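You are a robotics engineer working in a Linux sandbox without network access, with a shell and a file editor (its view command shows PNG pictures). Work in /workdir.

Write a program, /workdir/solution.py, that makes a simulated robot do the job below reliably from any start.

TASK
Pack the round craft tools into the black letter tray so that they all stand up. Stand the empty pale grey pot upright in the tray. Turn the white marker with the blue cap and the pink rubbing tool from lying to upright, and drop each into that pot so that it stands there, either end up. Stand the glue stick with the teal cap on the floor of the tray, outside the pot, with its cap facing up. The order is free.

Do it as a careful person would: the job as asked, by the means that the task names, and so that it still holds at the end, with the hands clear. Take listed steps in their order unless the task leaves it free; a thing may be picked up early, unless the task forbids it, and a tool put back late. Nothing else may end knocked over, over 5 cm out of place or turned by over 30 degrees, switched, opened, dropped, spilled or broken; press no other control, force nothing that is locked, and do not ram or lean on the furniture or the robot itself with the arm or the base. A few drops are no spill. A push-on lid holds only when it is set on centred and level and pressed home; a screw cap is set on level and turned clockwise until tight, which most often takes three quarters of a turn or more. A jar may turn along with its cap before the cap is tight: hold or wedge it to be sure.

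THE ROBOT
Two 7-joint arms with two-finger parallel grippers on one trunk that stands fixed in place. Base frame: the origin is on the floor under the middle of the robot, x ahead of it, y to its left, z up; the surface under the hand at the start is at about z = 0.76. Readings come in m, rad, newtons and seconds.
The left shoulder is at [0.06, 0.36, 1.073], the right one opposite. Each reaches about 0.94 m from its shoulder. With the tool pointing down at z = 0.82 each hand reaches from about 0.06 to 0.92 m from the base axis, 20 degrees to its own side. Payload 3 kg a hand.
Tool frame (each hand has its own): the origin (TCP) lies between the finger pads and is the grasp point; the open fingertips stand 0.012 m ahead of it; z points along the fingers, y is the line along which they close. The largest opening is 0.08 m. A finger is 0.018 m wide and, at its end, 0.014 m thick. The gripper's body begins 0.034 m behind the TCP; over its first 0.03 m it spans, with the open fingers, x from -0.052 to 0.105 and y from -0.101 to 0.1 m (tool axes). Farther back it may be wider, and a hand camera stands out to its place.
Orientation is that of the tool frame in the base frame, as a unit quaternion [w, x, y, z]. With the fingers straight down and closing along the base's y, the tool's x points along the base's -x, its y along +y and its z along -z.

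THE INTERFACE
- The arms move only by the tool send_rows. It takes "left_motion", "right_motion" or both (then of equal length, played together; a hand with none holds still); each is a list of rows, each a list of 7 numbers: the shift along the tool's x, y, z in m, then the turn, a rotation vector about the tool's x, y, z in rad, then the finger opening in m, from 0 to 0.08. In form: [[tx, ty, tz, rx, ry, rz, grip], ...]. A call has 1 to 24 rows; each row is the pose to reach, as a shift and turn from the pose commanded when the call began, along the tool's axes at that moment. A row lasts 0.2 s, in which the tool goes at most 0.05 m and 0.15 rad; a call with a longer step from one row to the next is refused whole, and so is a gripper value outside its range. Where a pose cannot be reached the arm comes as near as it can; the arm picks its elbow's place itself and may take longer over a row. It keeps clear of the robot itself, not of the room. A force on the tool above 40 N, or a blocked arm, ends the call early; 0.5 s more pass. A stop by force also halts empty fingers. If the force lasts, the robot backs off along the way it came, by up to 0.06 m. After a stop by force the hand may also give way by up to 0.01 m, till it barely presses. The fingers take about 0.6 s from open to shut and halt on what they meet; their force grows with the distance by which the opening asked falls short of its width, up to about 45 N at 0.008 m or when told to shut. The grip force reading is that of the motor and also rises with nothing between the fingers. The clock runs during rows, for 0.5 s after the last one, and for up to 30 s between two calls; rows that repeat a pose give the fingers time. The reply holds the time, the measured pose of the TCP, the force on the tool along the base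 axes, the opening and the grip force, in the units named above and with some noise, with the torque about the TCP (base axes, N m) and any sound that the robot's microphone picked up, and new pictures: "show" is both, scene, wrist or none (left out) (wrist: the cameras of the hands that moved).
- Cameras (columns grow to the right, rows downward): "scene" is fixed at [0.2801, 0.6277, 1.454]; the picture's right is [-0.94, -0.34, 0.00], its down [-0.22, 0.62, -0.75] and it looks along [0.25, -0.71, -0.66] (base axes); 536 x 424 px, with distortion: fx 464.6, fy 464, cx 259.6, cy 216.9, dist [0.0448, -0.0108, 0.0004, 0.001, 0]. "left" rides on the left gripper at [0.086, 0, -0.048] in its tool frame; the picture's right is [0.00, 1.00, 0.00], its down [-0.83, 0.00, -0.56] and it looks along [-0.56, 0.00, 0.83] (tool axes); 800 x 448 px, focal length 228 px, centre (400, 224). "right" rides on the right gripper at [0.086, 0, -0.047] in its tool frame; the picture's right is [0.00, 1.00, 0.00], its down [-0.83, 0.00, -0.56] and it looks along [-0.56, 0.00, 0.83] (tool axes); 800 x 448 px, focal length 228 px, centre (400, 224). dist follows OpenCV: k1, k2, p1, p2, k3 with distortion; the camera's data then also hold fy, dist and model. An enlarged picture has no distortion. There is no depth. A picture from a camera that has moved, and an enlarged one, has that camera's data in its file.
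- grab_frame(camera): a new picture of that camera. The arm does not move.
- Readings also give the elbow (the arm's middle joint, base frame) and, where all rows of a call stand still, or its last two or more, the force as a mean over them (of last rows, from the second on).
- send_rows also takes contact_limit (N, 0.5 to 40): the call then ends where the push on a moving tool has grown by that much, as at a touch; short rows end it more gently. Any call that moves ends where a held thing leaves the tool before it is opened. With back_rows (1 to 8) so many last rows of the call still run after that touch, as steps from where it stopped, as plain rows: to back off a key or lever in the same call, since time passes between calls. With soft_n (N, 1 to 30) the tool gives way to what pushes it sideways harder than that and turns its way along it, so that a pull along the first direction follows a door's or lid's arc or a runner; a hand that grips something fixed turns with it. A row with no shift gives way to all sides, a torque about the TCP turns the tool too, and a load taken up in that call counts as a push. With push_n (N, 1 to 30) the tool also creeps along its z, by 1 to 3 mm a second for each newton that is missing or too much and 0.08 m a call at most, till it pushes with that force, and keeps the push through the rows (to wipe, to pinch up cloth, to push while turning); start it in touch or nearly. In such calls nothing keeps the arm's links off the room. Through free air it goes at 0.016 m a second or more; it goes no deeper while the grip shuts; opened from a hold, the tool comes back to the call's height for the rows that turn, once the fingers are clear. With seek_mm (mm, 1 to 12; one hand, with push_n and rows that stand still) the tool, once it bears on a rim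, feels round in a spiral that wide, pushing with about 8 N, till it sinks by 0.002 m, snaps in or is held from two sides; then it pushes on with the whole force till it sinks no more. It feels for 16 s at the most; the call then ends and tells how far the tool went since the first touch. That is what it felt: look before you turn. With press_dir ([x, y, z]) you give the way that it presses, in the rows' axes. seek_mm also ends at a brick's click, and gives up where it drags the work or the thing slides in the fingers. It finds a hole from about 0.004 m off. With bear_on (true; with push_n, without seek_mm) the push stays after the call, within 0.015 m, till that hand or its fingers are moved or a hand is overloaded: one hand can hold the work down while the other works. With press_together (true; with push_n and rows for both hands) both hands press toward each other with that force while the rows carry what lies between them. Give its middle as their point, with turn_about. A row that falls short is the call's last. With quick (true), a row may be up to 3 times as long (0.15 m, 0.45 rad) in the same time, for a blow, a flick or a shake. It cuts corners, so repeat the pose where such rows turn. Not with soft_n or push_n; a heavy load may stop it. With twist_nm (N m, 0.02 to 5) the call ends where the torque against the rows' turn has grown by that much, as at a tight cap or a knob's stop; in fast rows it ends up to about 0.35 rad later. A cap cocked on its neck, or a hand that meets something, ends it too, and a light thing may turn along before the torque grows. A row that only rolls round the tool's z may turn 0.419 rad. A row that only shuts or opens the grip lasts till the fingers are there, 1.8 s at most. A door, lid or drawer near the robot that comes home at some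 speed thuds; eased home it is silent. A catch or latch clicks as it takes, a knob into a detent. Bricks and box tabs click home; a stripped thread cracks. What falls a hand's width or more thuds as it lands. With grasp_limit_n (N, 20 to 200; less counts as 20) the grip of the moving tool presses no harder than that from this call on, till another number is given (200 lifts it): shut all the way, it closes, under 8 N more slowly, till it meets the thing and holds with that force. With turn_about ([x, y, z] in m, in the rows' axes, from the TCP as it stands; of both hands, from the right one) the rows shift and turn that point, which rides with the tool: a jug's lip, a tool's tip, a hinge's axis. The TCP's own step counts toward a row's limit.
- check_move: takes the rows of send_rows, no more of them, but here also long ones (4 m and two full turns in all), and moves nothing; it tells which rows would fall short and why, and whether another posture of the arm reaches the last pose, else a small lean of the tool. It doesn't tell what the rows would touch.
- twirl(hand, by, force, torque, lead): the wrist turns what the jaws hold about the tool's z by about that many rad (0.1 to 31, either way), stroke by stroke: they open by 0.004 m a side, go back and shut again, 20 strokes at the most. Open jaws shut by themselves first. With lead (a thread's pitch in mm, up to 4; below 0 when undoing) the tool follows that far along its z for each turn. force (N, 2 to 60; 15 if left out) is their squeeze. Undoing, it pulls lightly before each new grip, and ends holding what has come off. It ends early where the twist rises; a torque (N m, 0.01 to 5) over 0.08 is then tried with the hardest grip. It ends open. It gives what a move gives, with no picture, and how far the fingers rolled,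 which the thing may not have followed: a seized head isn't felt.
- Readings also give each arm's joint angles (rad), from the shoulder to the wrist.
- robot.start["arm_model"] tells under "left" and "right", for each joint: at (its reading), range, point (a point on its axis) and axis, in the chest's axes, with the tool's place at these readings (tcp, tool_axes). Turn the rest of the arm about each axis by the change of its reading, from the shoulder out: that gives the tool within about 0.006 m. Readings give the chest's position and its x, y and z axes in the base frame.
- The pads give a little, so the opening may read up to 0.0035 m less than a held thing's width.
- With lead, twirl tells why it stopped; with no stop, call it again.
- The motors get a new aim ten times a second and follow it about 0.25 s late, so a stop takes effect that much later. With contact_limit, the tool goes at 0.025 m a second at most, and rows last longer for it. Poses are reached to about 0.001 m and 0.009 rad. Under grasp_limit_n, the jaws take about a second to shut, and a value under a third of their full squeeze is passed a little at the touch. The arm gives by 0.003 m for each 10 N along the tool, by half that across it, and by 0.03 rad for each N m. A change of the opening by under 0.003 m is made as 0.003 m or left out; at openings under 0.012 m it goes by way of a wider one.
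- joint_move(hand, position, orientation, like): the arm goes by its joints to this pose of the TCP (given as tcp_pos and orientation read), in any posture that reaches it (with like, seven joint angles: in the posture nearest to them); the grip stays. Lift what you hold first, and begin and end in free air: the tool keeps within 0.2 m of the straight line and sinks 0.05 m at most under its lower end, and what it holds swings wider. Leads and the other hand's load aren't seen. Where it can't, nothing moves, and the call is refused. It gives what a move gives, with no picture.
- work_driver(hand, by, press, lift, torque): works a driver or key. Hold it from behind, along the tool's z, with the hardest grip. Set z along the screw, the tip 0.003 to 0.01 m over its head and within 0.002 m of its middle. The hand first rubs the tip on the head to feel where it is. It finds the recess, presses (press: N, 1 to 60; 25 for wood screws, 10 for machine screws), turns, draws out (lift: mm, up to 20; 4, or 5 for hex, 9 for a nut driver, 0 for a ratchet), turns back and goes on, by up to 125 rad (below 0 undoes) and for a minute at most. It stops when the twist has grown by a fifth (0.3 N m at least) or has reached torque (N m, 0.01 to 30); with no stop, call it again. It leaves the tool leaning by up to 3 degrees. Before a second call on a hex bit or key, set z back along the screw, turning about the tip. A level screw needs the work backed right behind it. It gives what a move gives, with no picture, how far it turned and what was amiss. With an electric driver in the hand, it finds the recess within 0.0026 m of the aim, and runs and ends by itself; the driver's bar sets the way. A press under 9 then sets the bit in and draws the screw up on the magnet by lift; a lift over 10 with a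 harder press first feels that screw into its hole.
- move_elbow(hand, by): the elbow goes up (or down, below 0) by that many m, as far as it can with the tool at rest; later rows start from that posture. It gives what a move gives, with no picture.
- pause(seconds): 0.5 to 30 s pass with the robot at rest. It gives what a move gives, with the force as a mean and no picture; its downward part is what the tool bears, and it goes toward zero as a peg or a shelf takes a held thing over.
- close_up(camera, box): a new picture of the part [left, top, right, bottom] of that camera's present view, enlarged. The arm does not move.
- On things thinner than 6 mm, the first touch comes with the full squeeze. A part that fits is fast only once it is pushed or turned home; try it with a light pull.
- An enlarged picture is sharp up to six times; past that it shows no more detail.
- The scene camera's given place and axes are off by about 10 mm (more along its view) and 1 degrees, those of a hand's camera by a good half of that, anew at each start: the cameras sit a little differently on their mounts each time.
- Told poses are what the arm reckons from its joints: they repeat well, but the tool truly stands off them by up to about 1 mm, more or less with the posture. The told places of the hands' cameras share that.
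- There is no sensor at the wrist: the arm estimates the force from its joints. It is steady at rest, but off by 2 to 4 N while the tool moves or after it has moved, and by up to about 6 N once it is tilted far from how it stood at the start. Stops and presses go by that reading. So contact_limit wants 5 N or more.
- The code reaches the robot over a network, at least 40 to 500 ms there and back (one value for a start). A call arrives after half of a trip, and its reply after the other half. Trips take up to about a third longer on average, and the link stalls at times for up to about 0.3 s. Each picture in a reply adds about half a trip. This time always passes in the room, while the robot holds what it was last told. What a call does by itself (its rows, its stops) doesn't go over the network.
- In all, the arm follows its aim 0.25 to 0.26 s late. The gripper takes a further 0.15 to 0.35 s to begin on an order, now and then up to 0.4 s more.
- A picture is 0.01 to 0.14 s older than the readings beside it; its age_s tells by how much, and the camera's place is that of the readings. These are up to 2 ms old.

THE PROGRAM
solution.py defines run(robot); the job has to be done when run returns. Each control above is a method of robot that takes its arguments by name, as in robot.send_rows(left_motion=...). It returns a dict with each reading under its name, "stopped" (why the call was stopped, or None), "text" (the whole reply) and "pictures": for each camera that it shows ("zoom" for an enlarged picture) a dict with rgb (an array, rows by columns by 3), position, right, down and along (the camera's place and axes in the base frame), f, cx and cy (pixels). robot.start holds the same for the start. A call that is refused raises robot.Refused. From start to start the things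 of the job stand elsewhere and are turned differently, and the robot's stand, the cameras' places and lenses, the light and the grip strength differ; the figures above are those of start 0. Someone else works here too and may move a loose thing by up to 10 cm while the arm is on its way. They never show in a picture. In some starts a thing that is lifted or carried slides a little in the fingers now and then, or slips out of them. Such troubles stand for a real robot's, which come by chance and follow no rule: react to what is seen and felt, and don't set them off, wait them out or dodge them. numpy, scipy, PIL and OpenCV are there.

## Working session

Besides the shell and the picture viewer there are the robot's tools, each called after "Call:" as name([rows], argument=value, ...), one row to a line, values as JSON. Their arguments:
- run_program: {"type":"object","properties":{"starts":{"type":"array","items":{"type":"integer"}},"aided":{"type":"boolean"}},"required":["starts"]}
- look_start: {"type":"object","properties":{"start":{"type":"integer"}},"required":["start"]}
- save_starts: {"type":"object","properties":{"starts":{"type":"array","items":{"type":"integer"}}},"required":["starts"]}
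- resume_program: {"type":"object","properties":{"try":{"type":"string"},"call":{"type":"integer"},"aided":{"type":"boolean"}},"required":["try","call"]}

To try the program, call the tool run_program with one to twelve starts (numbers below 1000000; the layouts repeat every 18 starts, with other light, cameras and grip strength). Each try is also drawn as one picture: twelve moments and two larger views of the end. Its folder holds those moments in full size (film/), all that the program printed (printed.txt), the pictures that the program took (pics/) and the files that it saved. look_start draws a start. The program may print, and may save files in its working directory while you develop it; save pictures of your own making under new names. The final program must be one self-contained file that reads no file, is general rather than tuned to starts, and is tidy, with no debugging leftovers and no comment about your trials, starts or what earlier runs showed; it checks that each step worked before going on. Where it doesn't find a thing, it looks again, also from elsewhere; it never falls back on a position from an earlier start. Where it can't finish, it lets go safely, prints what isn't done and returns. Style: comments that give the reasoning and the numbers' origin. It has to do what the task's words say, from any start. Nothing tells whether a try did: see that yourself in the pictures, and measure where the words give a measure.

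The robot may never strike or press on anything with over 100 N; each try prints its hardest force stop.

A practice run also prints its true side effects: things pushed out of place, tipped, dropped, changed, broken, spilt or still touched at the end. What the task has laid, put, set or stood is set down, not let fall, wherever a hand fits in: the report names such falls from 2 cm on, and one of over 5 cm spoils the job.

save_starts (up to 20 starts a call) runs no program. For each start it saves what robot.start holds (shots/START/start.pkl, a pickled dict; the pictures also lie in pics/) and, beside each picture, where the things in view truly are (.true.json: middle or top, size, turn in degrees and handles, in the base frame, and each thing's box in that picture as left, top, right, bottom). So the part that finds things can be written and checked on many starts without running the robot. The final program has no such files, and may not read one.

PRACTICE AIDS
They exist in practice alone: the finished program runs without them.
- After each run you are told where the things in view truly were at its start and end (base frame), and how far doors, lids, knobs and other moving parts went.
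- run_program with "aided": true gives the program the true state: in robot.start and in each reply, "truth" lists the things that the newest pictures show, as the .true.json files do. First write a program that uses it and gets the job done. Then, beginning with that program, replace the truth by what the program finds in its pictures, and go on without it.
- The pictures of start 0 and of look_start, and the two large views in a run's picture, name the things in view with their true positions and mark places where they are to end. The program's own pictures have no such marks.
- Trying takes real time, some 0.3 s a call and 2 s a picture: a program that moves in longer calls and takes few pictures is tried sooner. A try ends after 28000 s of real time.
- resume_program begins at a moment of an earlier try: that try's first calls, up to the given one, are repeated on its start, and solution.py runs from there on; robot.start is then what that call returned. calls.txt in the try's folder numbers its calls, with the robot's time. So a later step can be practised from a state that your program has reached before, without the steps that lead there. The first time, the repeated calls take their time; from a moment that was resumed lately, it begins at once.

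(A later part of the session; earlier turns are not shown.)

View /tmp/scene_0.png

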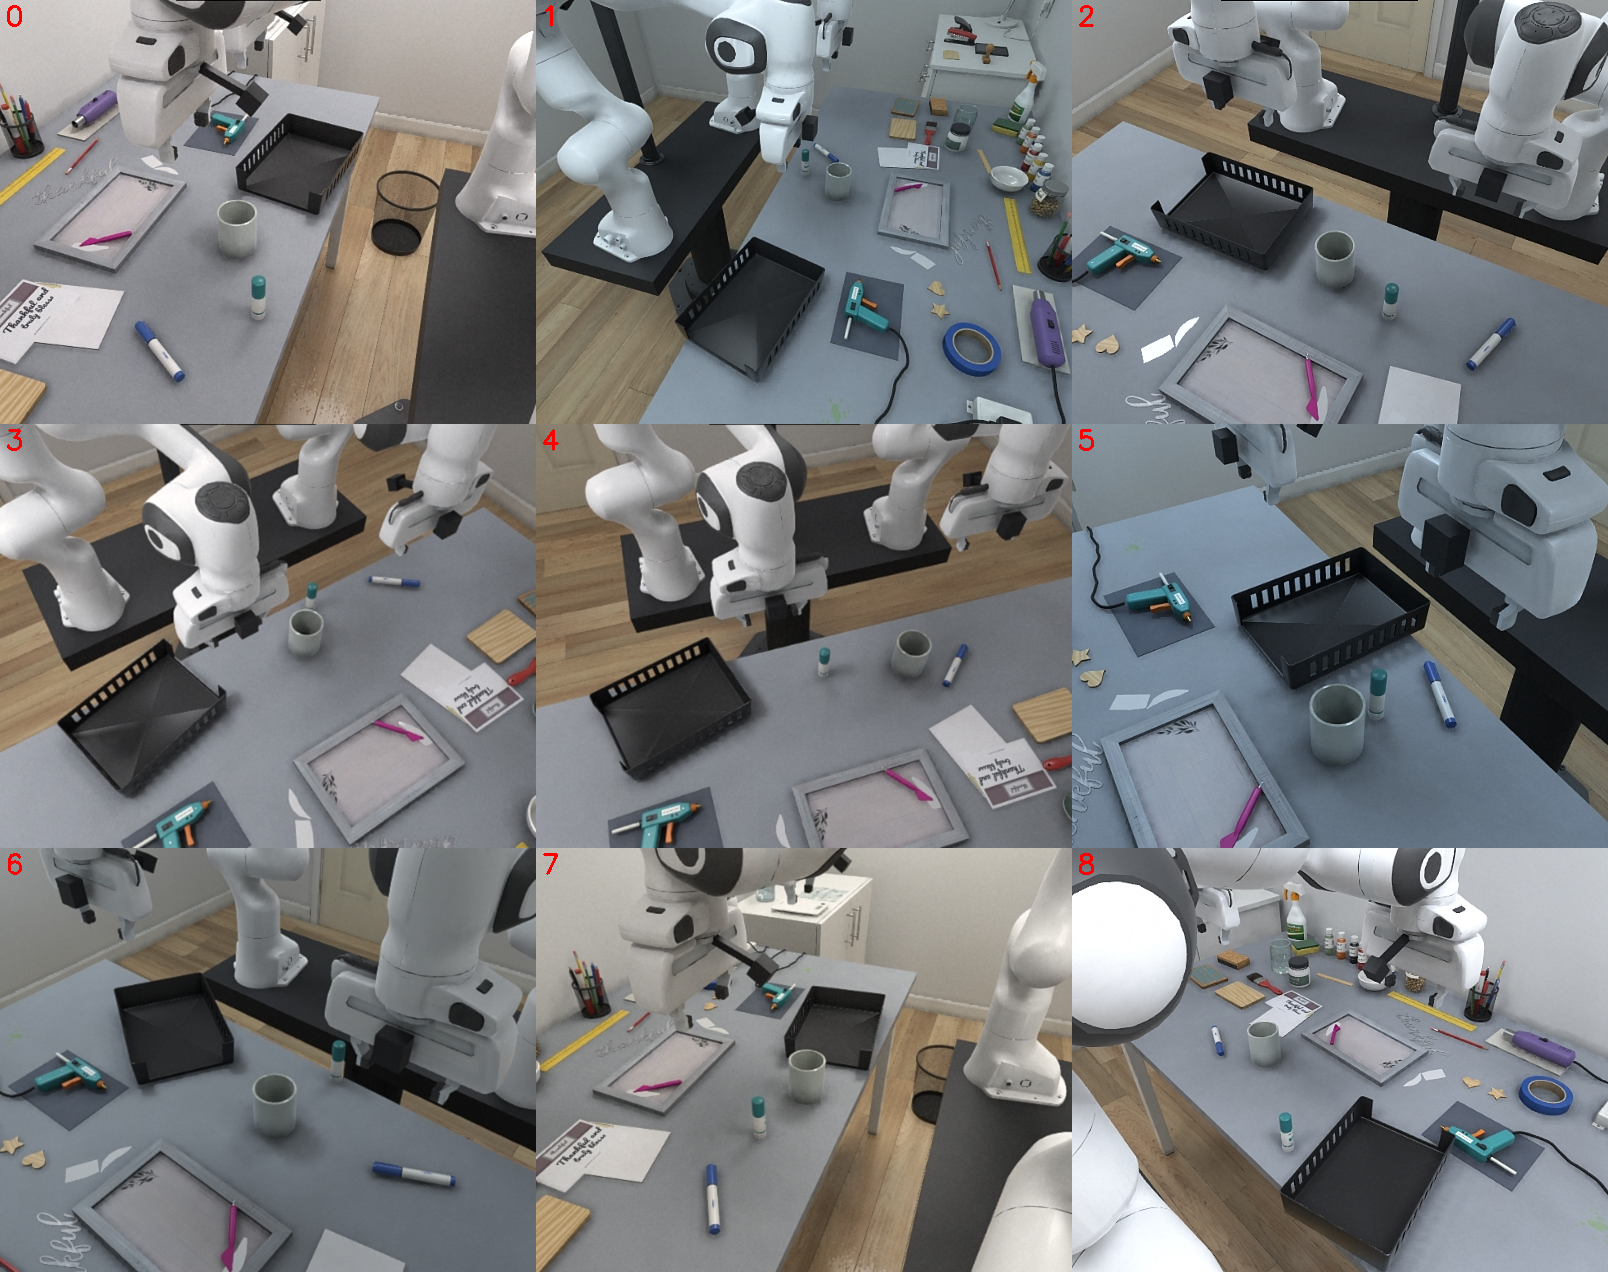

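View /tmp/scene_9.png

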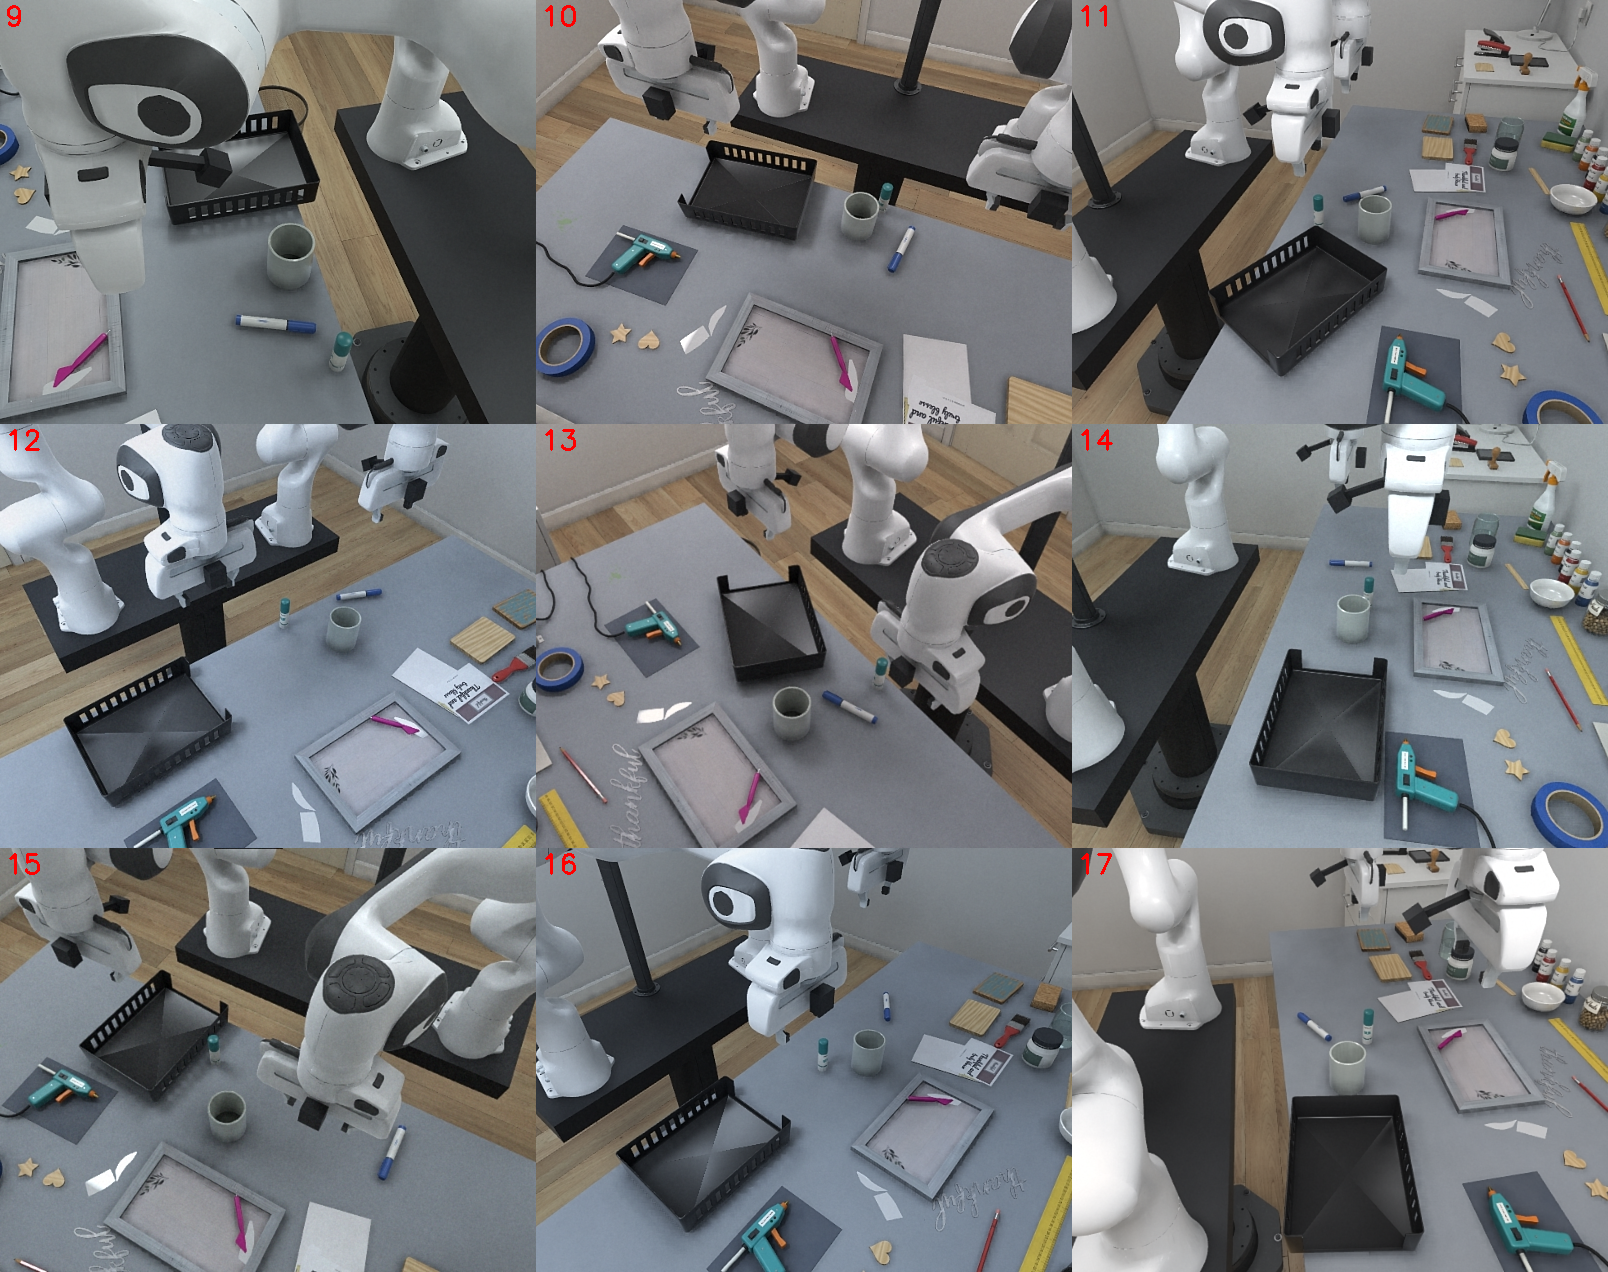

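View /tmp/left_0.png

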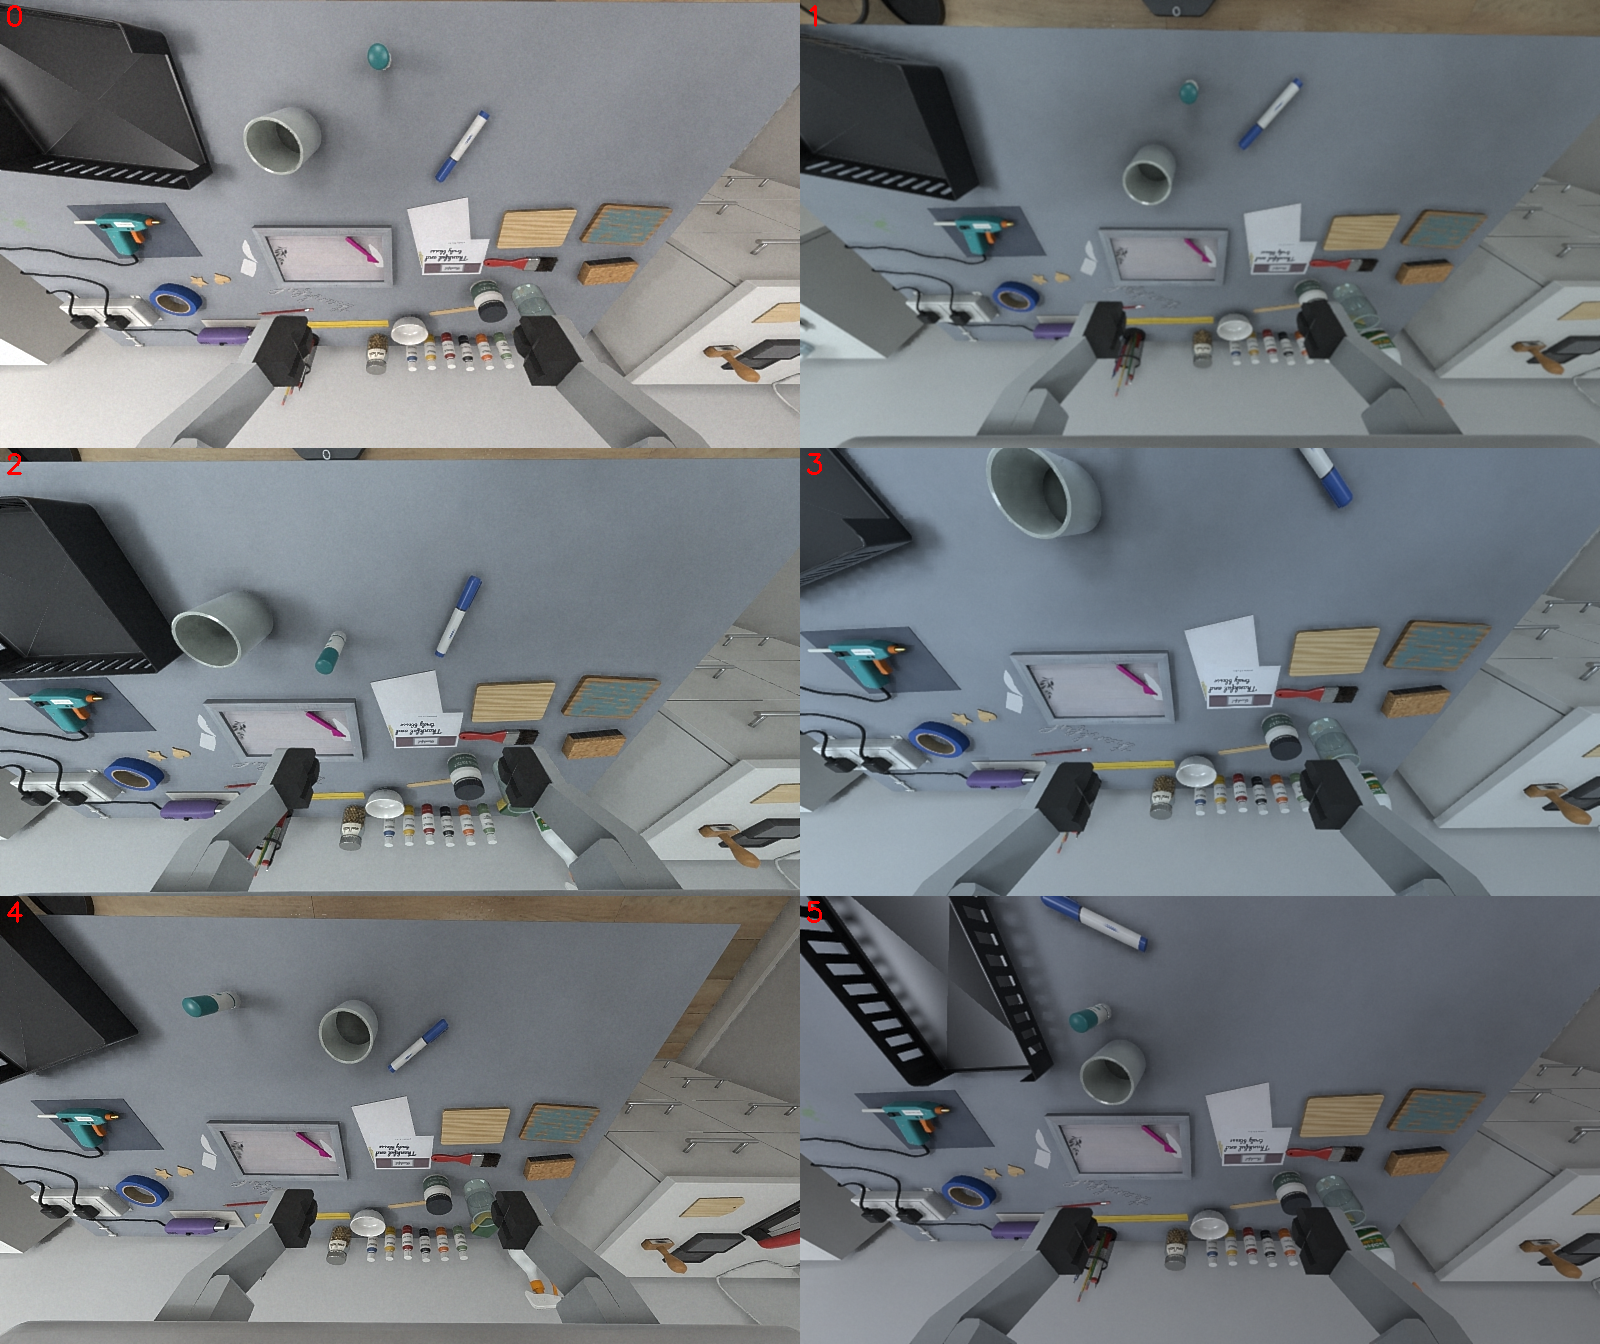

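View /tmp/right_6.png

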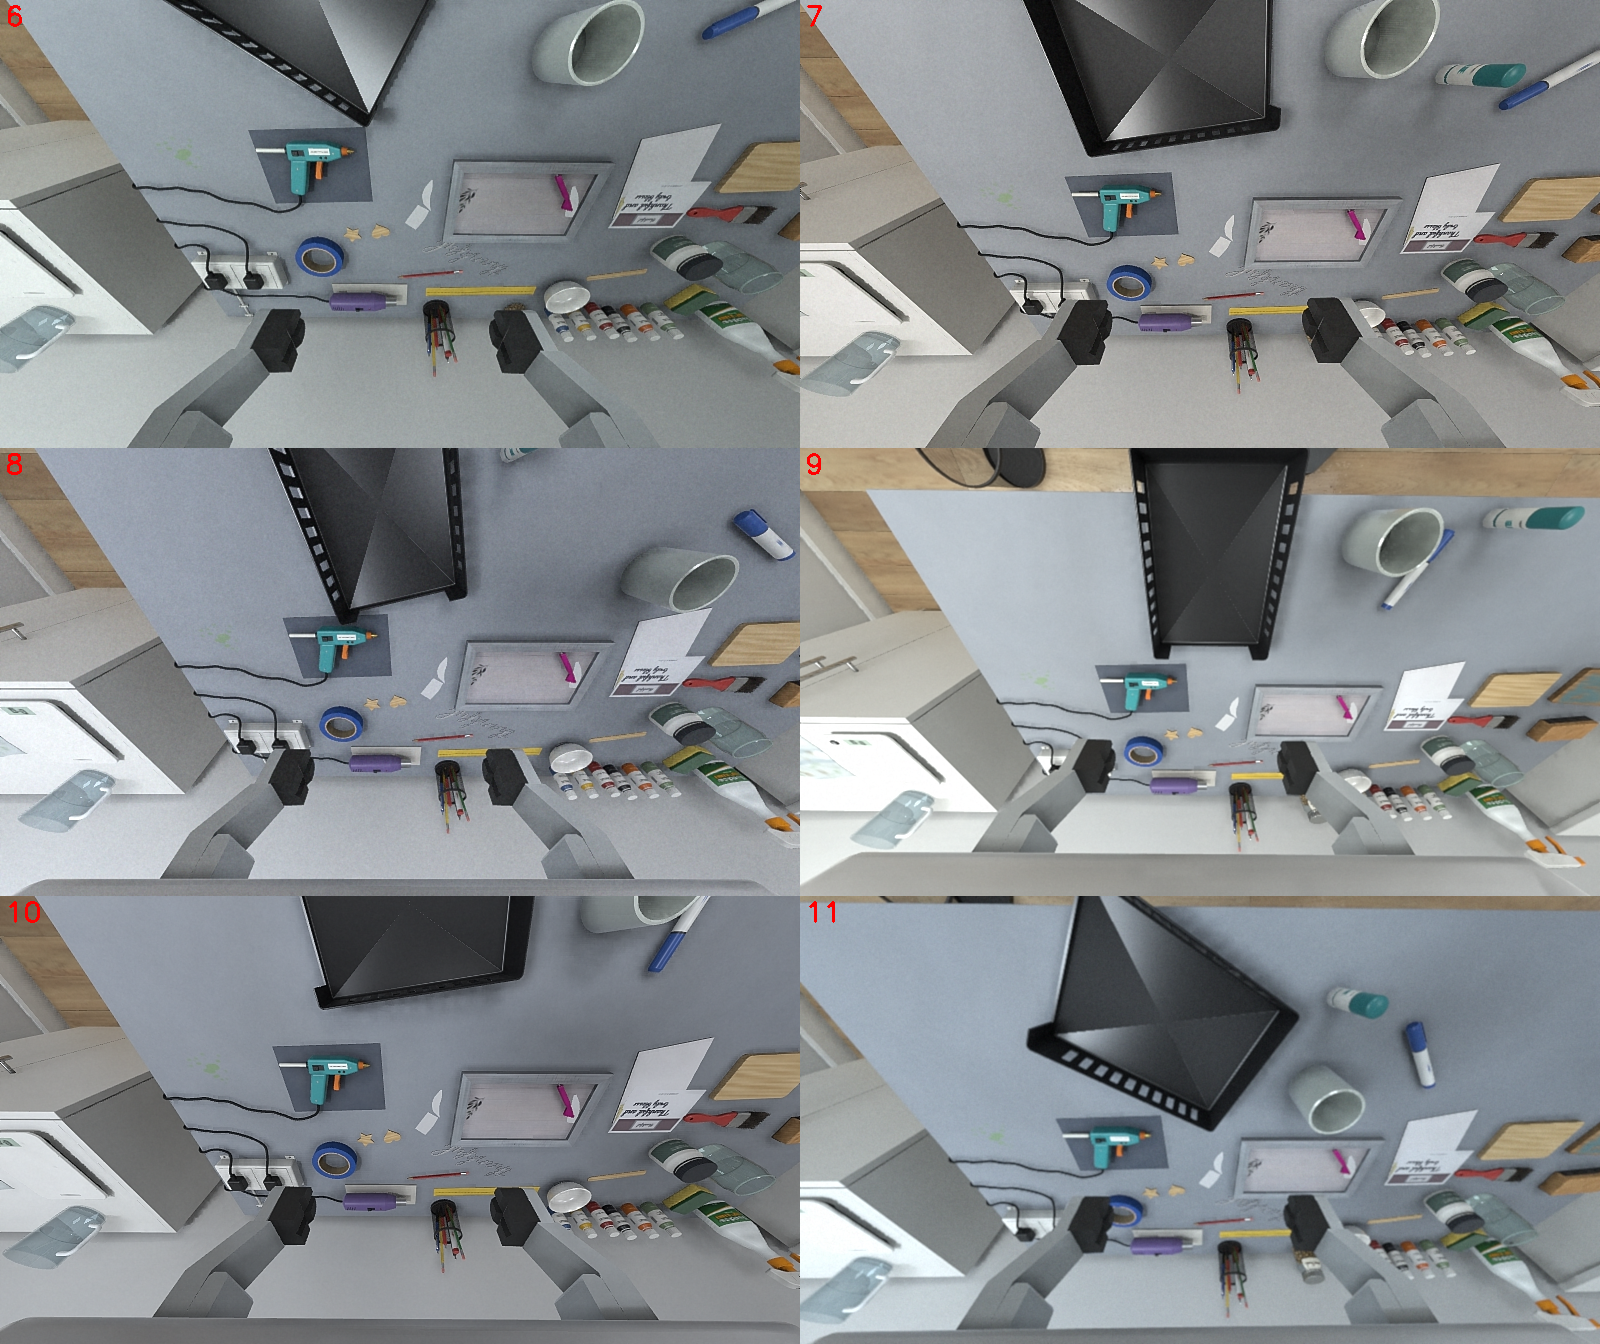

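```bash
cd /workdir && mkdir -p dev && cat > dev/base.py <<'E'
import numpy as np, cv2, pickle, time
from scipy.spatial.transform import Rotation as Rot
def qR(q): return Rot.from_quat([q[1],q[2],q[3],q[0]]).as_matrix()
def Rq(R):
    x,y,z,w=Rot.from_matrix(R).as_quat(); return [float(w),float(x),float(y),float(z)]
def rv(v): return Rot.from_rotvec(v).as_matrix()
DOWN=np.diag([-1.,1,-1])
def Rz(a): return rv([0,0,a])
def Ry(a): return rv([0,a,0])
def Rx(a): return rv([a,0,0])
class Arm:
    def __init__(s,robot,name):
        s.r=robot; s.n=name; s.upd(robot.start); s.g=0.08; s.cp,s.cR=s.p,s.R
    def upd(s,o):
        s.o=o; s.p=np.array(o[s.n+'_tcp_pos']); s.R=qR(o[s.n+'_orientation']); s.q=np.array(o[s.n+'_joint angles'])
    def go(s,p=None,R=None,g=None,v=0.045,w=0.14,**kw):
        p=s.cp if p is None else np.array(p,float); R=s.cR if R is None else R
        if g is not None: s.g=g
        while True:
            d=s.cR.T@(p-s.cp); r=Rot.from_matrix(s.cR.T@R).as_rotvec()
            n=max(1,int(np.ceil(max(np.linalg.norm(d)/v,np.linalg.norm(r)/w)))); m=min(n,24)
            rows=[[*map(float,d*k/n),*map(float,r*k/n),s.g] for k in range(1,m+1)]
            o=s.r.send_rows(**{s.n+'_motion':rows},**kw); s.upd(o)
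            if o['stopped']:
                print('STOP',o['stopped']); s.cp,s.cR=s.p,s.R; return o
            s.cp=s.cp+s.cR@d*m/n; s.cR=s.cR@rv(r*m/n)
            if m==n: return o
    def jm(s,p,R,like=None):
        kw={} if like is None else {'like':[float(x) for x in like]}
        o=s.r.joint_move(hand=s.n,position=[float(x) for x in p],orientation=Rq(R),**kw); s.upd(o); s.cp,s.cR=s.p,s.R; return o
def proj(c,P):
    d=np.array(P)-c['position']; z=d@c['along']; return np.stack([c['cx']+c['f']*(d@c['right'])/z,c['cy']+c.get('fy',c['f'])*(d@c['down'])/z],-1)
E
cat dev/base.py > solution.py; cat >> solution.py <<'E'
def run(robot):
    R=Arm(robot,'right'); L=Arm(robot,'left')
    sc=robot.start['pictures']['scene']
    T={t['name']:t for t in robot.start['truth']} if isinstance(robot.start['truth'],list) else print(robot.start['truth'])
    log=[]
    def zoom(cam,c,P,h,a):
        u,v=proj(c,P); H,W=c['rgb'].shape[:2]
        o=robot.close_up(camera=cam,box=[int(max(0,u-h)),int(max(0,v-h)),int(min(W,u+h)),int(min(H,v+h))]); log.append((a.p,a.R,o['pictures'])); return o
    p=np.array([0.56,-0.35,1.0])
    # tool y along the view
    v=p+[0,0,0.04]-sc['position']; v/=np.linalg.norm(v)
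    x=np.cross(v,[0,0,-1.]); x/=np.linalg.norm(x); z=np.cross(x,v)
    Rv=np.column_stack([x,v,z])
    o=R.go(p,Rv); print(o['text']); print(o.keys())
    o=zoom('scene',sc,p-0.07*z,110,R); print(o['text'], o.keys(), {k:(v if k!='rgb' else v.shape) for k,v in o['pictures']['zoom'].items()})
    o=R.go(p,Rv@Rz(-np.pi/2)); print(o['text'])
    zoom('scene',sc,p-0.07*z,110,R)
    o=R.go(g=0.02)
    zoom('scene',sc,p-0.03*z,60,R)
    R.go([0.45,-0.45,1.1],DOWN,0.08)
    b=np.array(T['burnisher']['centre'])
    o=robot.check_move(left_motion=[[-0.6,0,0,0,0,0,0.08]]); print(o)
    o=L.jm(b+[-0.03,0,0.1],DOWN); print(o['text'])
    c=robot.grab_frame(camera='left'); print(c['text'],c.keys()); c=c['pictures']['left']
    zoom('left',c,b,110,L)
    for n,h in [('marker pen',0.1),('glue stick',0.13),('brush pot',0.13)]:
        b=np.array(T[n]['centre'])
        L.go(L.cp+[0,0,0.08]); L.go(b+[-0.05,0,h+0.05]); L.go(b+[-0.05,0,h])
        c=robot.grab_frame(camera='left')['pictures']['left']
        zoom('left',c,b,110,L)
    pickle.dump(log,open('log.pkl','wb'))
E
```

```text
(no output)
```

Call:
run_program(starts=[14], aided=true)

```text
start 14: the program ran to its end; ended at 24 s after 26 calls; force stops 0; side effects: none; picture: runs/002_start14/film.png
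truly, at the start (base frame, m): brush pot middle [0.548, 0.026, 0.807], turned -123.0 degrees; tray top [0.53, -0.273, 0.764], turned -180.0 degrees; marker pen middle [0.505, 0.37, 0.769], turned -175.0 degrees; burnisher middle [0.769, 0.128, 0.772], turned -140.0 degrees; glue stick middle [0.577, 0.144, 0.808], turned -30.0 degrees; letter tray middle [0.53, -0.273, 0.792], turned -180.0 degrees; glue gun switch middle [0.685, -0.39, 0.792], slid to 0.0 (shut 0.0, open 0.008); glue gun trigger middle [0.72, -0.358, 0.775], slid to -0.0 (shut 0.0, open 0.012); hot glue gun middle [0.72, -0.355, 0.775], turned -90.0 degrees; white backing board middle [0.733, 0.318, 0.761], turned -77.0 degrees; spent backing paper middle [0.762, 0.284, 0.763], its own corners [[0.734, 0.298, 0.763], [0.732, 0.272, 0.763], [0.79, 0.274, 0.763], [0.792, 0.29, 0.763]], 100% lying open; silicone glue mat middle [0.725, -0.37, 0.761], turned -88.0 degrees; loaded glue stick middle [0.685, -0.423, 0.776], slid to 0.0 (shut 0.0, open 0.05); small leaf transfer middle [0.782, -0.144, 0.76], its own corners [[0.746, -0.139, 0.76], [0.769, -0.155, 0.76], [0.796, -0.154, 0.76], [0.818, -0.136, 0.76]], 100% lying open; olive sprig transfer middle [0.79, 0.163, 0.767], its own corners [[0.79, 0.176, 0.767], [0.754, 0.147, 0.767], [0.824, 0.161, 0.767], [0.828, 0.18, 0.767]], 100% lying open; large leaf transfer middle [0.836, -0.165, 0.76], its own corners [[0.819, -0.14, 0.76], [0.804, -0.165, 0.76], [0.851, -0.192, 0.76], [0.87, -0.167, 0.76]], 100% lying open
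truly, at the end (base frame, m): brush pot middle [0.548, 0.026, 0.807], turned -123.0 degrees; tray top [0.53, -0.273, 0.764], turned -180.0 degrees; marker pen middle [0.505, 0.37, 0.769], turned -175.0 degrees; burnisher middle [0.769, 0.128, 0.772], turned -140.0 degrees; glue stick middle [0.577, 0.144, 0.808], turned -30.0 degrees; framed sign middle [0.8, 0.05, 0.767], turned -90.0 degrees; letter tray middle [0.53, -0.273, 0.792], turned -180.0 degrees; olive sprig transfer middle [0.79, 0.163, 0.767], its own corners [[0.79, 0.176, 0.767], [0.754, 0.147, 0.767], [0.824, 0.161, 0.767], [0.828, 0.18, 0.767]], 100% lying open; small leaf transfer middle [0.782, -0.144, 0.76], its own corners [[0.746, -0.139, 0.76], [0.769, -0.155, 0.76], [0.796, -0.154, 0.76], [0.818, -0.136, 0.76]], 100% lying open; glue gun switch middle [0.685, -0.39, 0.792], slid to 0.0 (shut 0.0, open 0.008); loaded glue stick middle [0.685, -0.423, 0.776], slid to 0.0 (shut 0.0, open 0.05); spent backing paper middle [0.762, 0.284, 0.763], its own corners [[0.734, 0.298, 0.763], [0.732, 0.272, 0.763], [0.79, 0.274, 0.763], [0.792, 0.29, 0.763]], 100% lying open; white backing board middle [0.733, 0.318, 0.761], turned -77.0 degrees; hot glue gun middle [0.72, -0.355, 0.775], turned -90.0 degrees; large leaf transfer middle [0.836, -0.165, 0.76], its own corners [[0.819, -0.14, 0.76], [0.804, -0.165, 0.76], [0.851, -0.192, 0.76], [0.87, -0.167, 0.76]], 100% lying open; glue gun trigger middle [0.72, -0.358, 0.775], slid to -0.0 (shut 0.0, open 0.012)
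truly, parts that move: glue gun switch slides from 0 (shut) to 8 (open) mm: 0 at the start, 0 to 0 on the way, 0 at the end; glue gun trigger slides from 0 (shut) to 12 (open) mm: -0 at the start, -0 to -0 on the way, -0 at the end; loaded glue stick slides from 0 (shut) to 50 (open) mm: 0 at the start, 0 to 0 on the way, 0 at the end
: [0.53, -0.273, 0.792], 'size': [0.22, 0.3, 0.065], 'yaw': -180.0, 'tilt': 0, 'foot_top_z': [0.76, 0.825]}, {'name': 'glue gun switch', 'centre': [0.685, -0.39, 0.792], 'handles': [[0.685, -0.39, 0.794]], 'moves': 'slides', 'axis': [0.0, 1.0, 0.0], 'now': 0.0, 'shut_open': [0.0, 0.008]}, {'name': 'loaded glue stick', 'centre': [0.685, -0.423, 0.776], 'moves': 'slides', 'axis': [0.0, 1.0, 0.0], 'now': 0.0, 'shut_open': [0.0, 0.05]}, {'name': 'white backing board', 'centre': [0.733, 0.318, 0.761], 'size': [0.127, 0.178, 0.003], 'yaw': -77.0, 'tilt': 0, 'foot_top_z': [0.76, 0.763]}, {'name': 'spent backing paper', 'centre': [0.762, 0.284, 0.763], 'corners': [[0.792, 0.29, 0.763], [0.734, 0.298, 0.763], [0.732, 0.272, 0.763], [0.79, 0.274, 0.763]], 'top_z': 0.763, 'own_corners': [[0.734, 0.298, 0.763], [0.732, 0.272, 0.763], [0.79, 0.274, 0.763], [0.792, 0.29, 0.763]], 'lies_open': 1.0}, {'name': 'hot glue gun', 'centre': [0.72, -0.355, 0.775], 'size': [0.131, 0.103, 0.027], 'yaw': -90.0, 'tilt': 1, 'foot_top_z': [0.761, 0.789]}, {'name': 'glue gun trigger', 'centre': [0.72, -0.358, 0.775], 'handles': [[0.723, -0.355, 0.775]], 'moves': 'slides', 'axis': [0.0, -1.0, 0.0], 'now': -0.0, 'shut_open': [0.0, 0.012]}, {'name': 'olive sprig transfer', 'centre': [0.79, 0.163, 0.767], 'corners': [[0.827, 0.164, 0.767], [0.828, 0.18, 0.767], [0.753, 0.152, 0.767], [0.754, 0.147, 0.767]], 'top_z': 0.767, 'own_corners': [[0.79, 0.176, 0.767], [0.754, 0.147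, 0.767], [0.824, 0.161, 0.767], [0.828, 0.18, 0.767]], 'lies_open': 1.0}, {'name': 'silicone glue mat', 'centre': [0.725, -0.37, 0.761], 'size': [0.21, 0.15, 0.002], 'yaw': -88.0, 'tilt': 0, 'foot_top_z': [0.76, 0.762]}], 'pictures': {}}
clock: 12.4
left_tcp_pos: [0.7387, 0.1279, 0.872]
left_orientation: [-0.002, 0.001, 1.0, -0.001]
left_wrist_force: [0.8, -0.2, 0.9]
left_moment: [0.01, 0.13, 0.01]
left_width: 0.0801
left_grip_force: 0.1
left_joint angles: [0.372, 0.749, -0.054, 1.48, 0.049, 0.916, 0.3]
left_elbow: [0.3181, 0.2638, 1.2479]
right_tcp_pos: [0.4498, -0.4502, 1.0998]
right_orientation: [0.002, 0.0, 1.0, -0.001]
right_wrist_force: [0.8, -1.3, -1.3]
right_moment: [0.09, 0.16, -0.05]
right_width: 0.0796
right_grip_force: 0.1
right_joint angles: [-0.077, -0.482, -0.134, 2.478, -0.068, 1.14, -0.168]
right_elbow: [-0.0151, -0.3651, 1.391]
chest position: [-0.0, -0.0001, 1.073]
chest axes: [[1.0, -0.0001, 0.0], [0.0001, 1.0, 0.0], [0.0, 0.0, 1.0]]
taken dict_keys(['stopped', 'text', 'taken', 'truth', 'pictures'])
```

```bash
cd /workdir && ls -R runs/002_start14; cut -c1-400 runs/002_start14/printed.txt | grep -v -E "^(chest|left_)" | head -60; cut -c1-200 runs/002_start14/calls.txt; cat runs/002_start14/pics/*zoom*.json | cut -c1-1200 | head -5
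```

```text
runs/002_start14:
calls.txt
film
film.png
log.pkl
pics
printed.txt
solution.py

runs/002_start14/film:
00_0s.png
01_0s.png
02_5s.png
03_5s.png
04_12s.png
05_12s.png
06_18s.png
07_18s.png
08_23s.png
09_23s.png
10_24s.png
11_24s.png

runs/002_start14/pics:
000_left.json
000_left.png
000_right.json
000_right.png
000_scene.json
000_scene.png
002_zoom.json
002_zoom.png
005_zoom.json
005_zoom.png
007_zoom.json
007_zoom.png
012_left.json
012_left.png
013_zoom.json
013_zoom.png
017_left.json
017_left.png
018_zoom.json
018_zoom.png
023_left.json
023_left.png
024_zoom.json
024_zoom.png
029_left.json
029_left.png
030_zoom.json
030_zoom.png
clock: 1.8
right_tcp_pos: [0.5601, -0.3501, 0.9995]
right_orientation: [0.02, -0.056, 0.933, -0.354]
right_wrist_force: [-0.1, 1.6, 0.3]
right_moment: [-0.03, -0.02, -0.04]
right_width: 0.0801
right_grip_force: 0.0
right_joint angles: [0.155, 0.024, 0.08, 2.29, -0.829, 1.107, 0.609]
right_elbow: [0.1479, -0.3402, 1.3869]
right joints allow a turn about the tool's z of: [1.396, -4.189]
dict_keys(['stopped', 'text', 'clock', 'left_tcp_pos', 'left_orientation', 'left_wrist_force', 'left_moment', 'left_width', 'left_grip_force', 'left_joint angles', 'left_elbow', 'right_tcp_pos', 'right_orientation', 'right_wrist_force', 'right_moment', 'right_width', 'right_grip_force', 'right_joint angles', 'right_elbow', "right joints allow a turn about the tool's z of", 'chest position', 'chest
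1.92 times; it has an f, cx and cy of its own dict_keys(['stopped', 'text', '1.92 times; it has an f, cx and cy of its own', 'truth', 'pictures']) {'position': array([ 0.6118, -0.7876,  1.4304]), 'right': array([0.9887, 0.1501, 0.    ]), 'down': array([ 0.0945, -0.6223, -0.777 ]), 'along': array([-0.1166,  0.7682, -0.6295]), 'f': 789.1, 'cx': 248.3, 'cy': 227.5, 'age_s': 0.094, 'rgb': (421, 536, 3
clock: 5.0
right_tcp_pos: [0.5599, -0.35, 0.9998]
right_orientation: [0.237, 0.699, -0.62, 0.267]
right_wrist_force: [-0.4, 0.0, -0.9]
right_moment: [-0.05, 0.07, -0.12]
right_width: 0.0801
right_grip_force: 0.1
right_joint angles: [0.145, 0.024, 0.093, 2.29, -0.833, 1.112, -0.956]
right_elbow: [0.1479, -0.3389, 1.387]
right joints allow a turn about the tool's z of: [2.967, -2.618]
{'stopped': None, 'text': 'left hand would fall short: row 1 (row 1: the arm is stretched; short by 0.268 m and 0.0 rad; no clear posture reaches the last pose from here)', 'left hand would fall short': 'row 1 (row 1: the arm is stretched; short by 0.268 m and 0.0 rad; no clear posture reaches the last pose from here)', 'truth': [{'name': 'brush pot', 'centre': [0.548, 0.026, 0.807], 'size': [0.08
clock: 12.4
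right_tcp_pos: [0.4498, -0.4502, 1.0998]
right_orientation: [0.002, 0.0, 1.0, -0.001]
right_wrist_force: [0.8, -1.3, -1.3]
right_moment: [0.09, 0.16, -0.05]
right_width: 0.0796
right_grip_force: 0.1
right_joint angles: [-0.077, -0.482, -0.134, 2.478, -0.068, 1.14, -0.168]
right_elbow: [-0.0151, -0.3651, 1.391]
taken dict_keys(['stopped', 'text', 'taken', 'truth', 'pictures'])
1 1.8 s send_rows
2 1.8 s close_up
3 5.0 s send_rows
4 5.1 s close_up
5 6.7 s send_rows
6 6.8 s close_up
7 9.9 s send_rows
8 10.0 s check_move
9 12.4 s joint_move
10 12.5 s grab_frame
11 12.6 s close_up
12 13.6 s send_rows
13 16.1 s send_rows
14 17.0 s send_rows
15 17.1 s grab_frame
16 17.2 s close_up
17 18.2 s send_rows
18 19.9 s send_rows
19 20.9 s send_rows
20 20.9 s grab_frame
21 21.0 s close_up
22 22.0 s send_rows
23 23.2 s send_rows
24 24.2 s send_rows
25 24.2 s grab_frame
26 24.3 s close_up
{"position": [0.6118, -0.7876, 1.4304], "right": [0.9887, 0.1501, 0.0], "down": [0.0945, -0.6223, -0.777], "along": [-0.1166, 0.7682, -0.6295], "f": 789.1, "cx": 248.3, "cy": 227.5, "age_s": 0.094}{"position": [0.6118, -0.7876, 1.4304], "right": [0.9887, 0.1501, 0.0], "down": [0.0945, -0.6223, -0.777], "along": [-0.1166, 0.7682, -0.6295], "f": 789.1, "cx": 248.3, "cy": 227.5, "age_s": 0.075}{"position": [0.6118, -0.7876, 1.4304], "right": [0.9887, 0.1501, 0.0], "down": [0.0945, -0.6223, -0.777], "along": [-0.1166, 0.7682, -0.6295], "f": 1443.1, "cx": 235.2, "cy": 147.1, "age_s": 0.077}{"position": [0.6526, 0.1287, 0.9193], "right": [0.003, 1.0, -0.0017], "down": [0.8286, -0.0015, 0.5599], "along": [0.5599, -0.0032, -0.8286], "f": 463.3, "cx": 402.0, "cy": 191.4, "age_s": 0.036}{"position": [0.369, 0.3697, 0.9156], "right": [0.0029, 1.0, -0.0026], "down": [0.8291, -0.0009, 0.5591], "along": [0.5591, -0.0037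, -0.8291], "f": 463.3, "cx": 398.0, "cy": 152.7, "age_s": 0.032}{"position": [0.4409, 0.1436, 0.9845], "right": [0.0027, 1.0, -0.0016], "down": [0.8285, -0.0013, 0.5598], "along": [0.5598, -0.0028, -0.8285], "f": 463.3, "cx": 398.0, "cy": 195.5, "age_s": 0.042}{"position": [0.412
```

```bash
cd /workdir && cat > /tmp/g.py <<'E'
import sys; sys.path.insert(0,'dev')
from base import *
log=pickle.load(open('runs/002_start14/log.pkl','rb'))
outs=[]
for k,ax in [(0,0),(1,1),(2,1)]:
    p,R,pics=log[k]; c=pics['zoom']
    s=0.0005 if k<2 else 0.00025
    a=np.arange(-280,280)*s; z=np.arange(-540,80)*s
    A,Z=np.meshgrid(a,z)
    P=p+A[...,None]*R[:,ax]+Z[...,None]*R[:,2]
    uv=proj(c,P).astype(np.float32)
    im=cv2.remap(c['rgb'][:,:,::-1].copy(),uv[...,0],uv[...,1],cv2.INTER_CUBIC)
    for i in range(0,560,40):
        cv2.line(im,(i,0),(i,620),(0,0,255),1); cv2.putText(im,str(round(a[i]*1000)),(i+1,612),0,0.35,(0,255,255))
    for j in range(20,620,40):
        cv2.line(im,(0,j),(560,j),(0,0,255),1); cv2.putText(im,str(round(z[j]*1000)),(1,j-2),0,0.35,(0,255,255))
    outs.append(im)
cv2.imwrite('/tmp/a.png',np.hstack(outs))
ims=[cv2.imread(f'runs/002_start14/pics/{n}_zoom.png') for n in ['013','018','024','030']]
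print([i.shape for i in ims])
cv2.imwrite('/tmp/b.png',np.vstack([np.hstack(ims[:2]),np.hstack(ims[2:])]))
E
python3 /tmp/g.py
```

```text
[(448, 800, 3), (448, 800, 3), (448, 800, 3), (448, 800, 3)]
```

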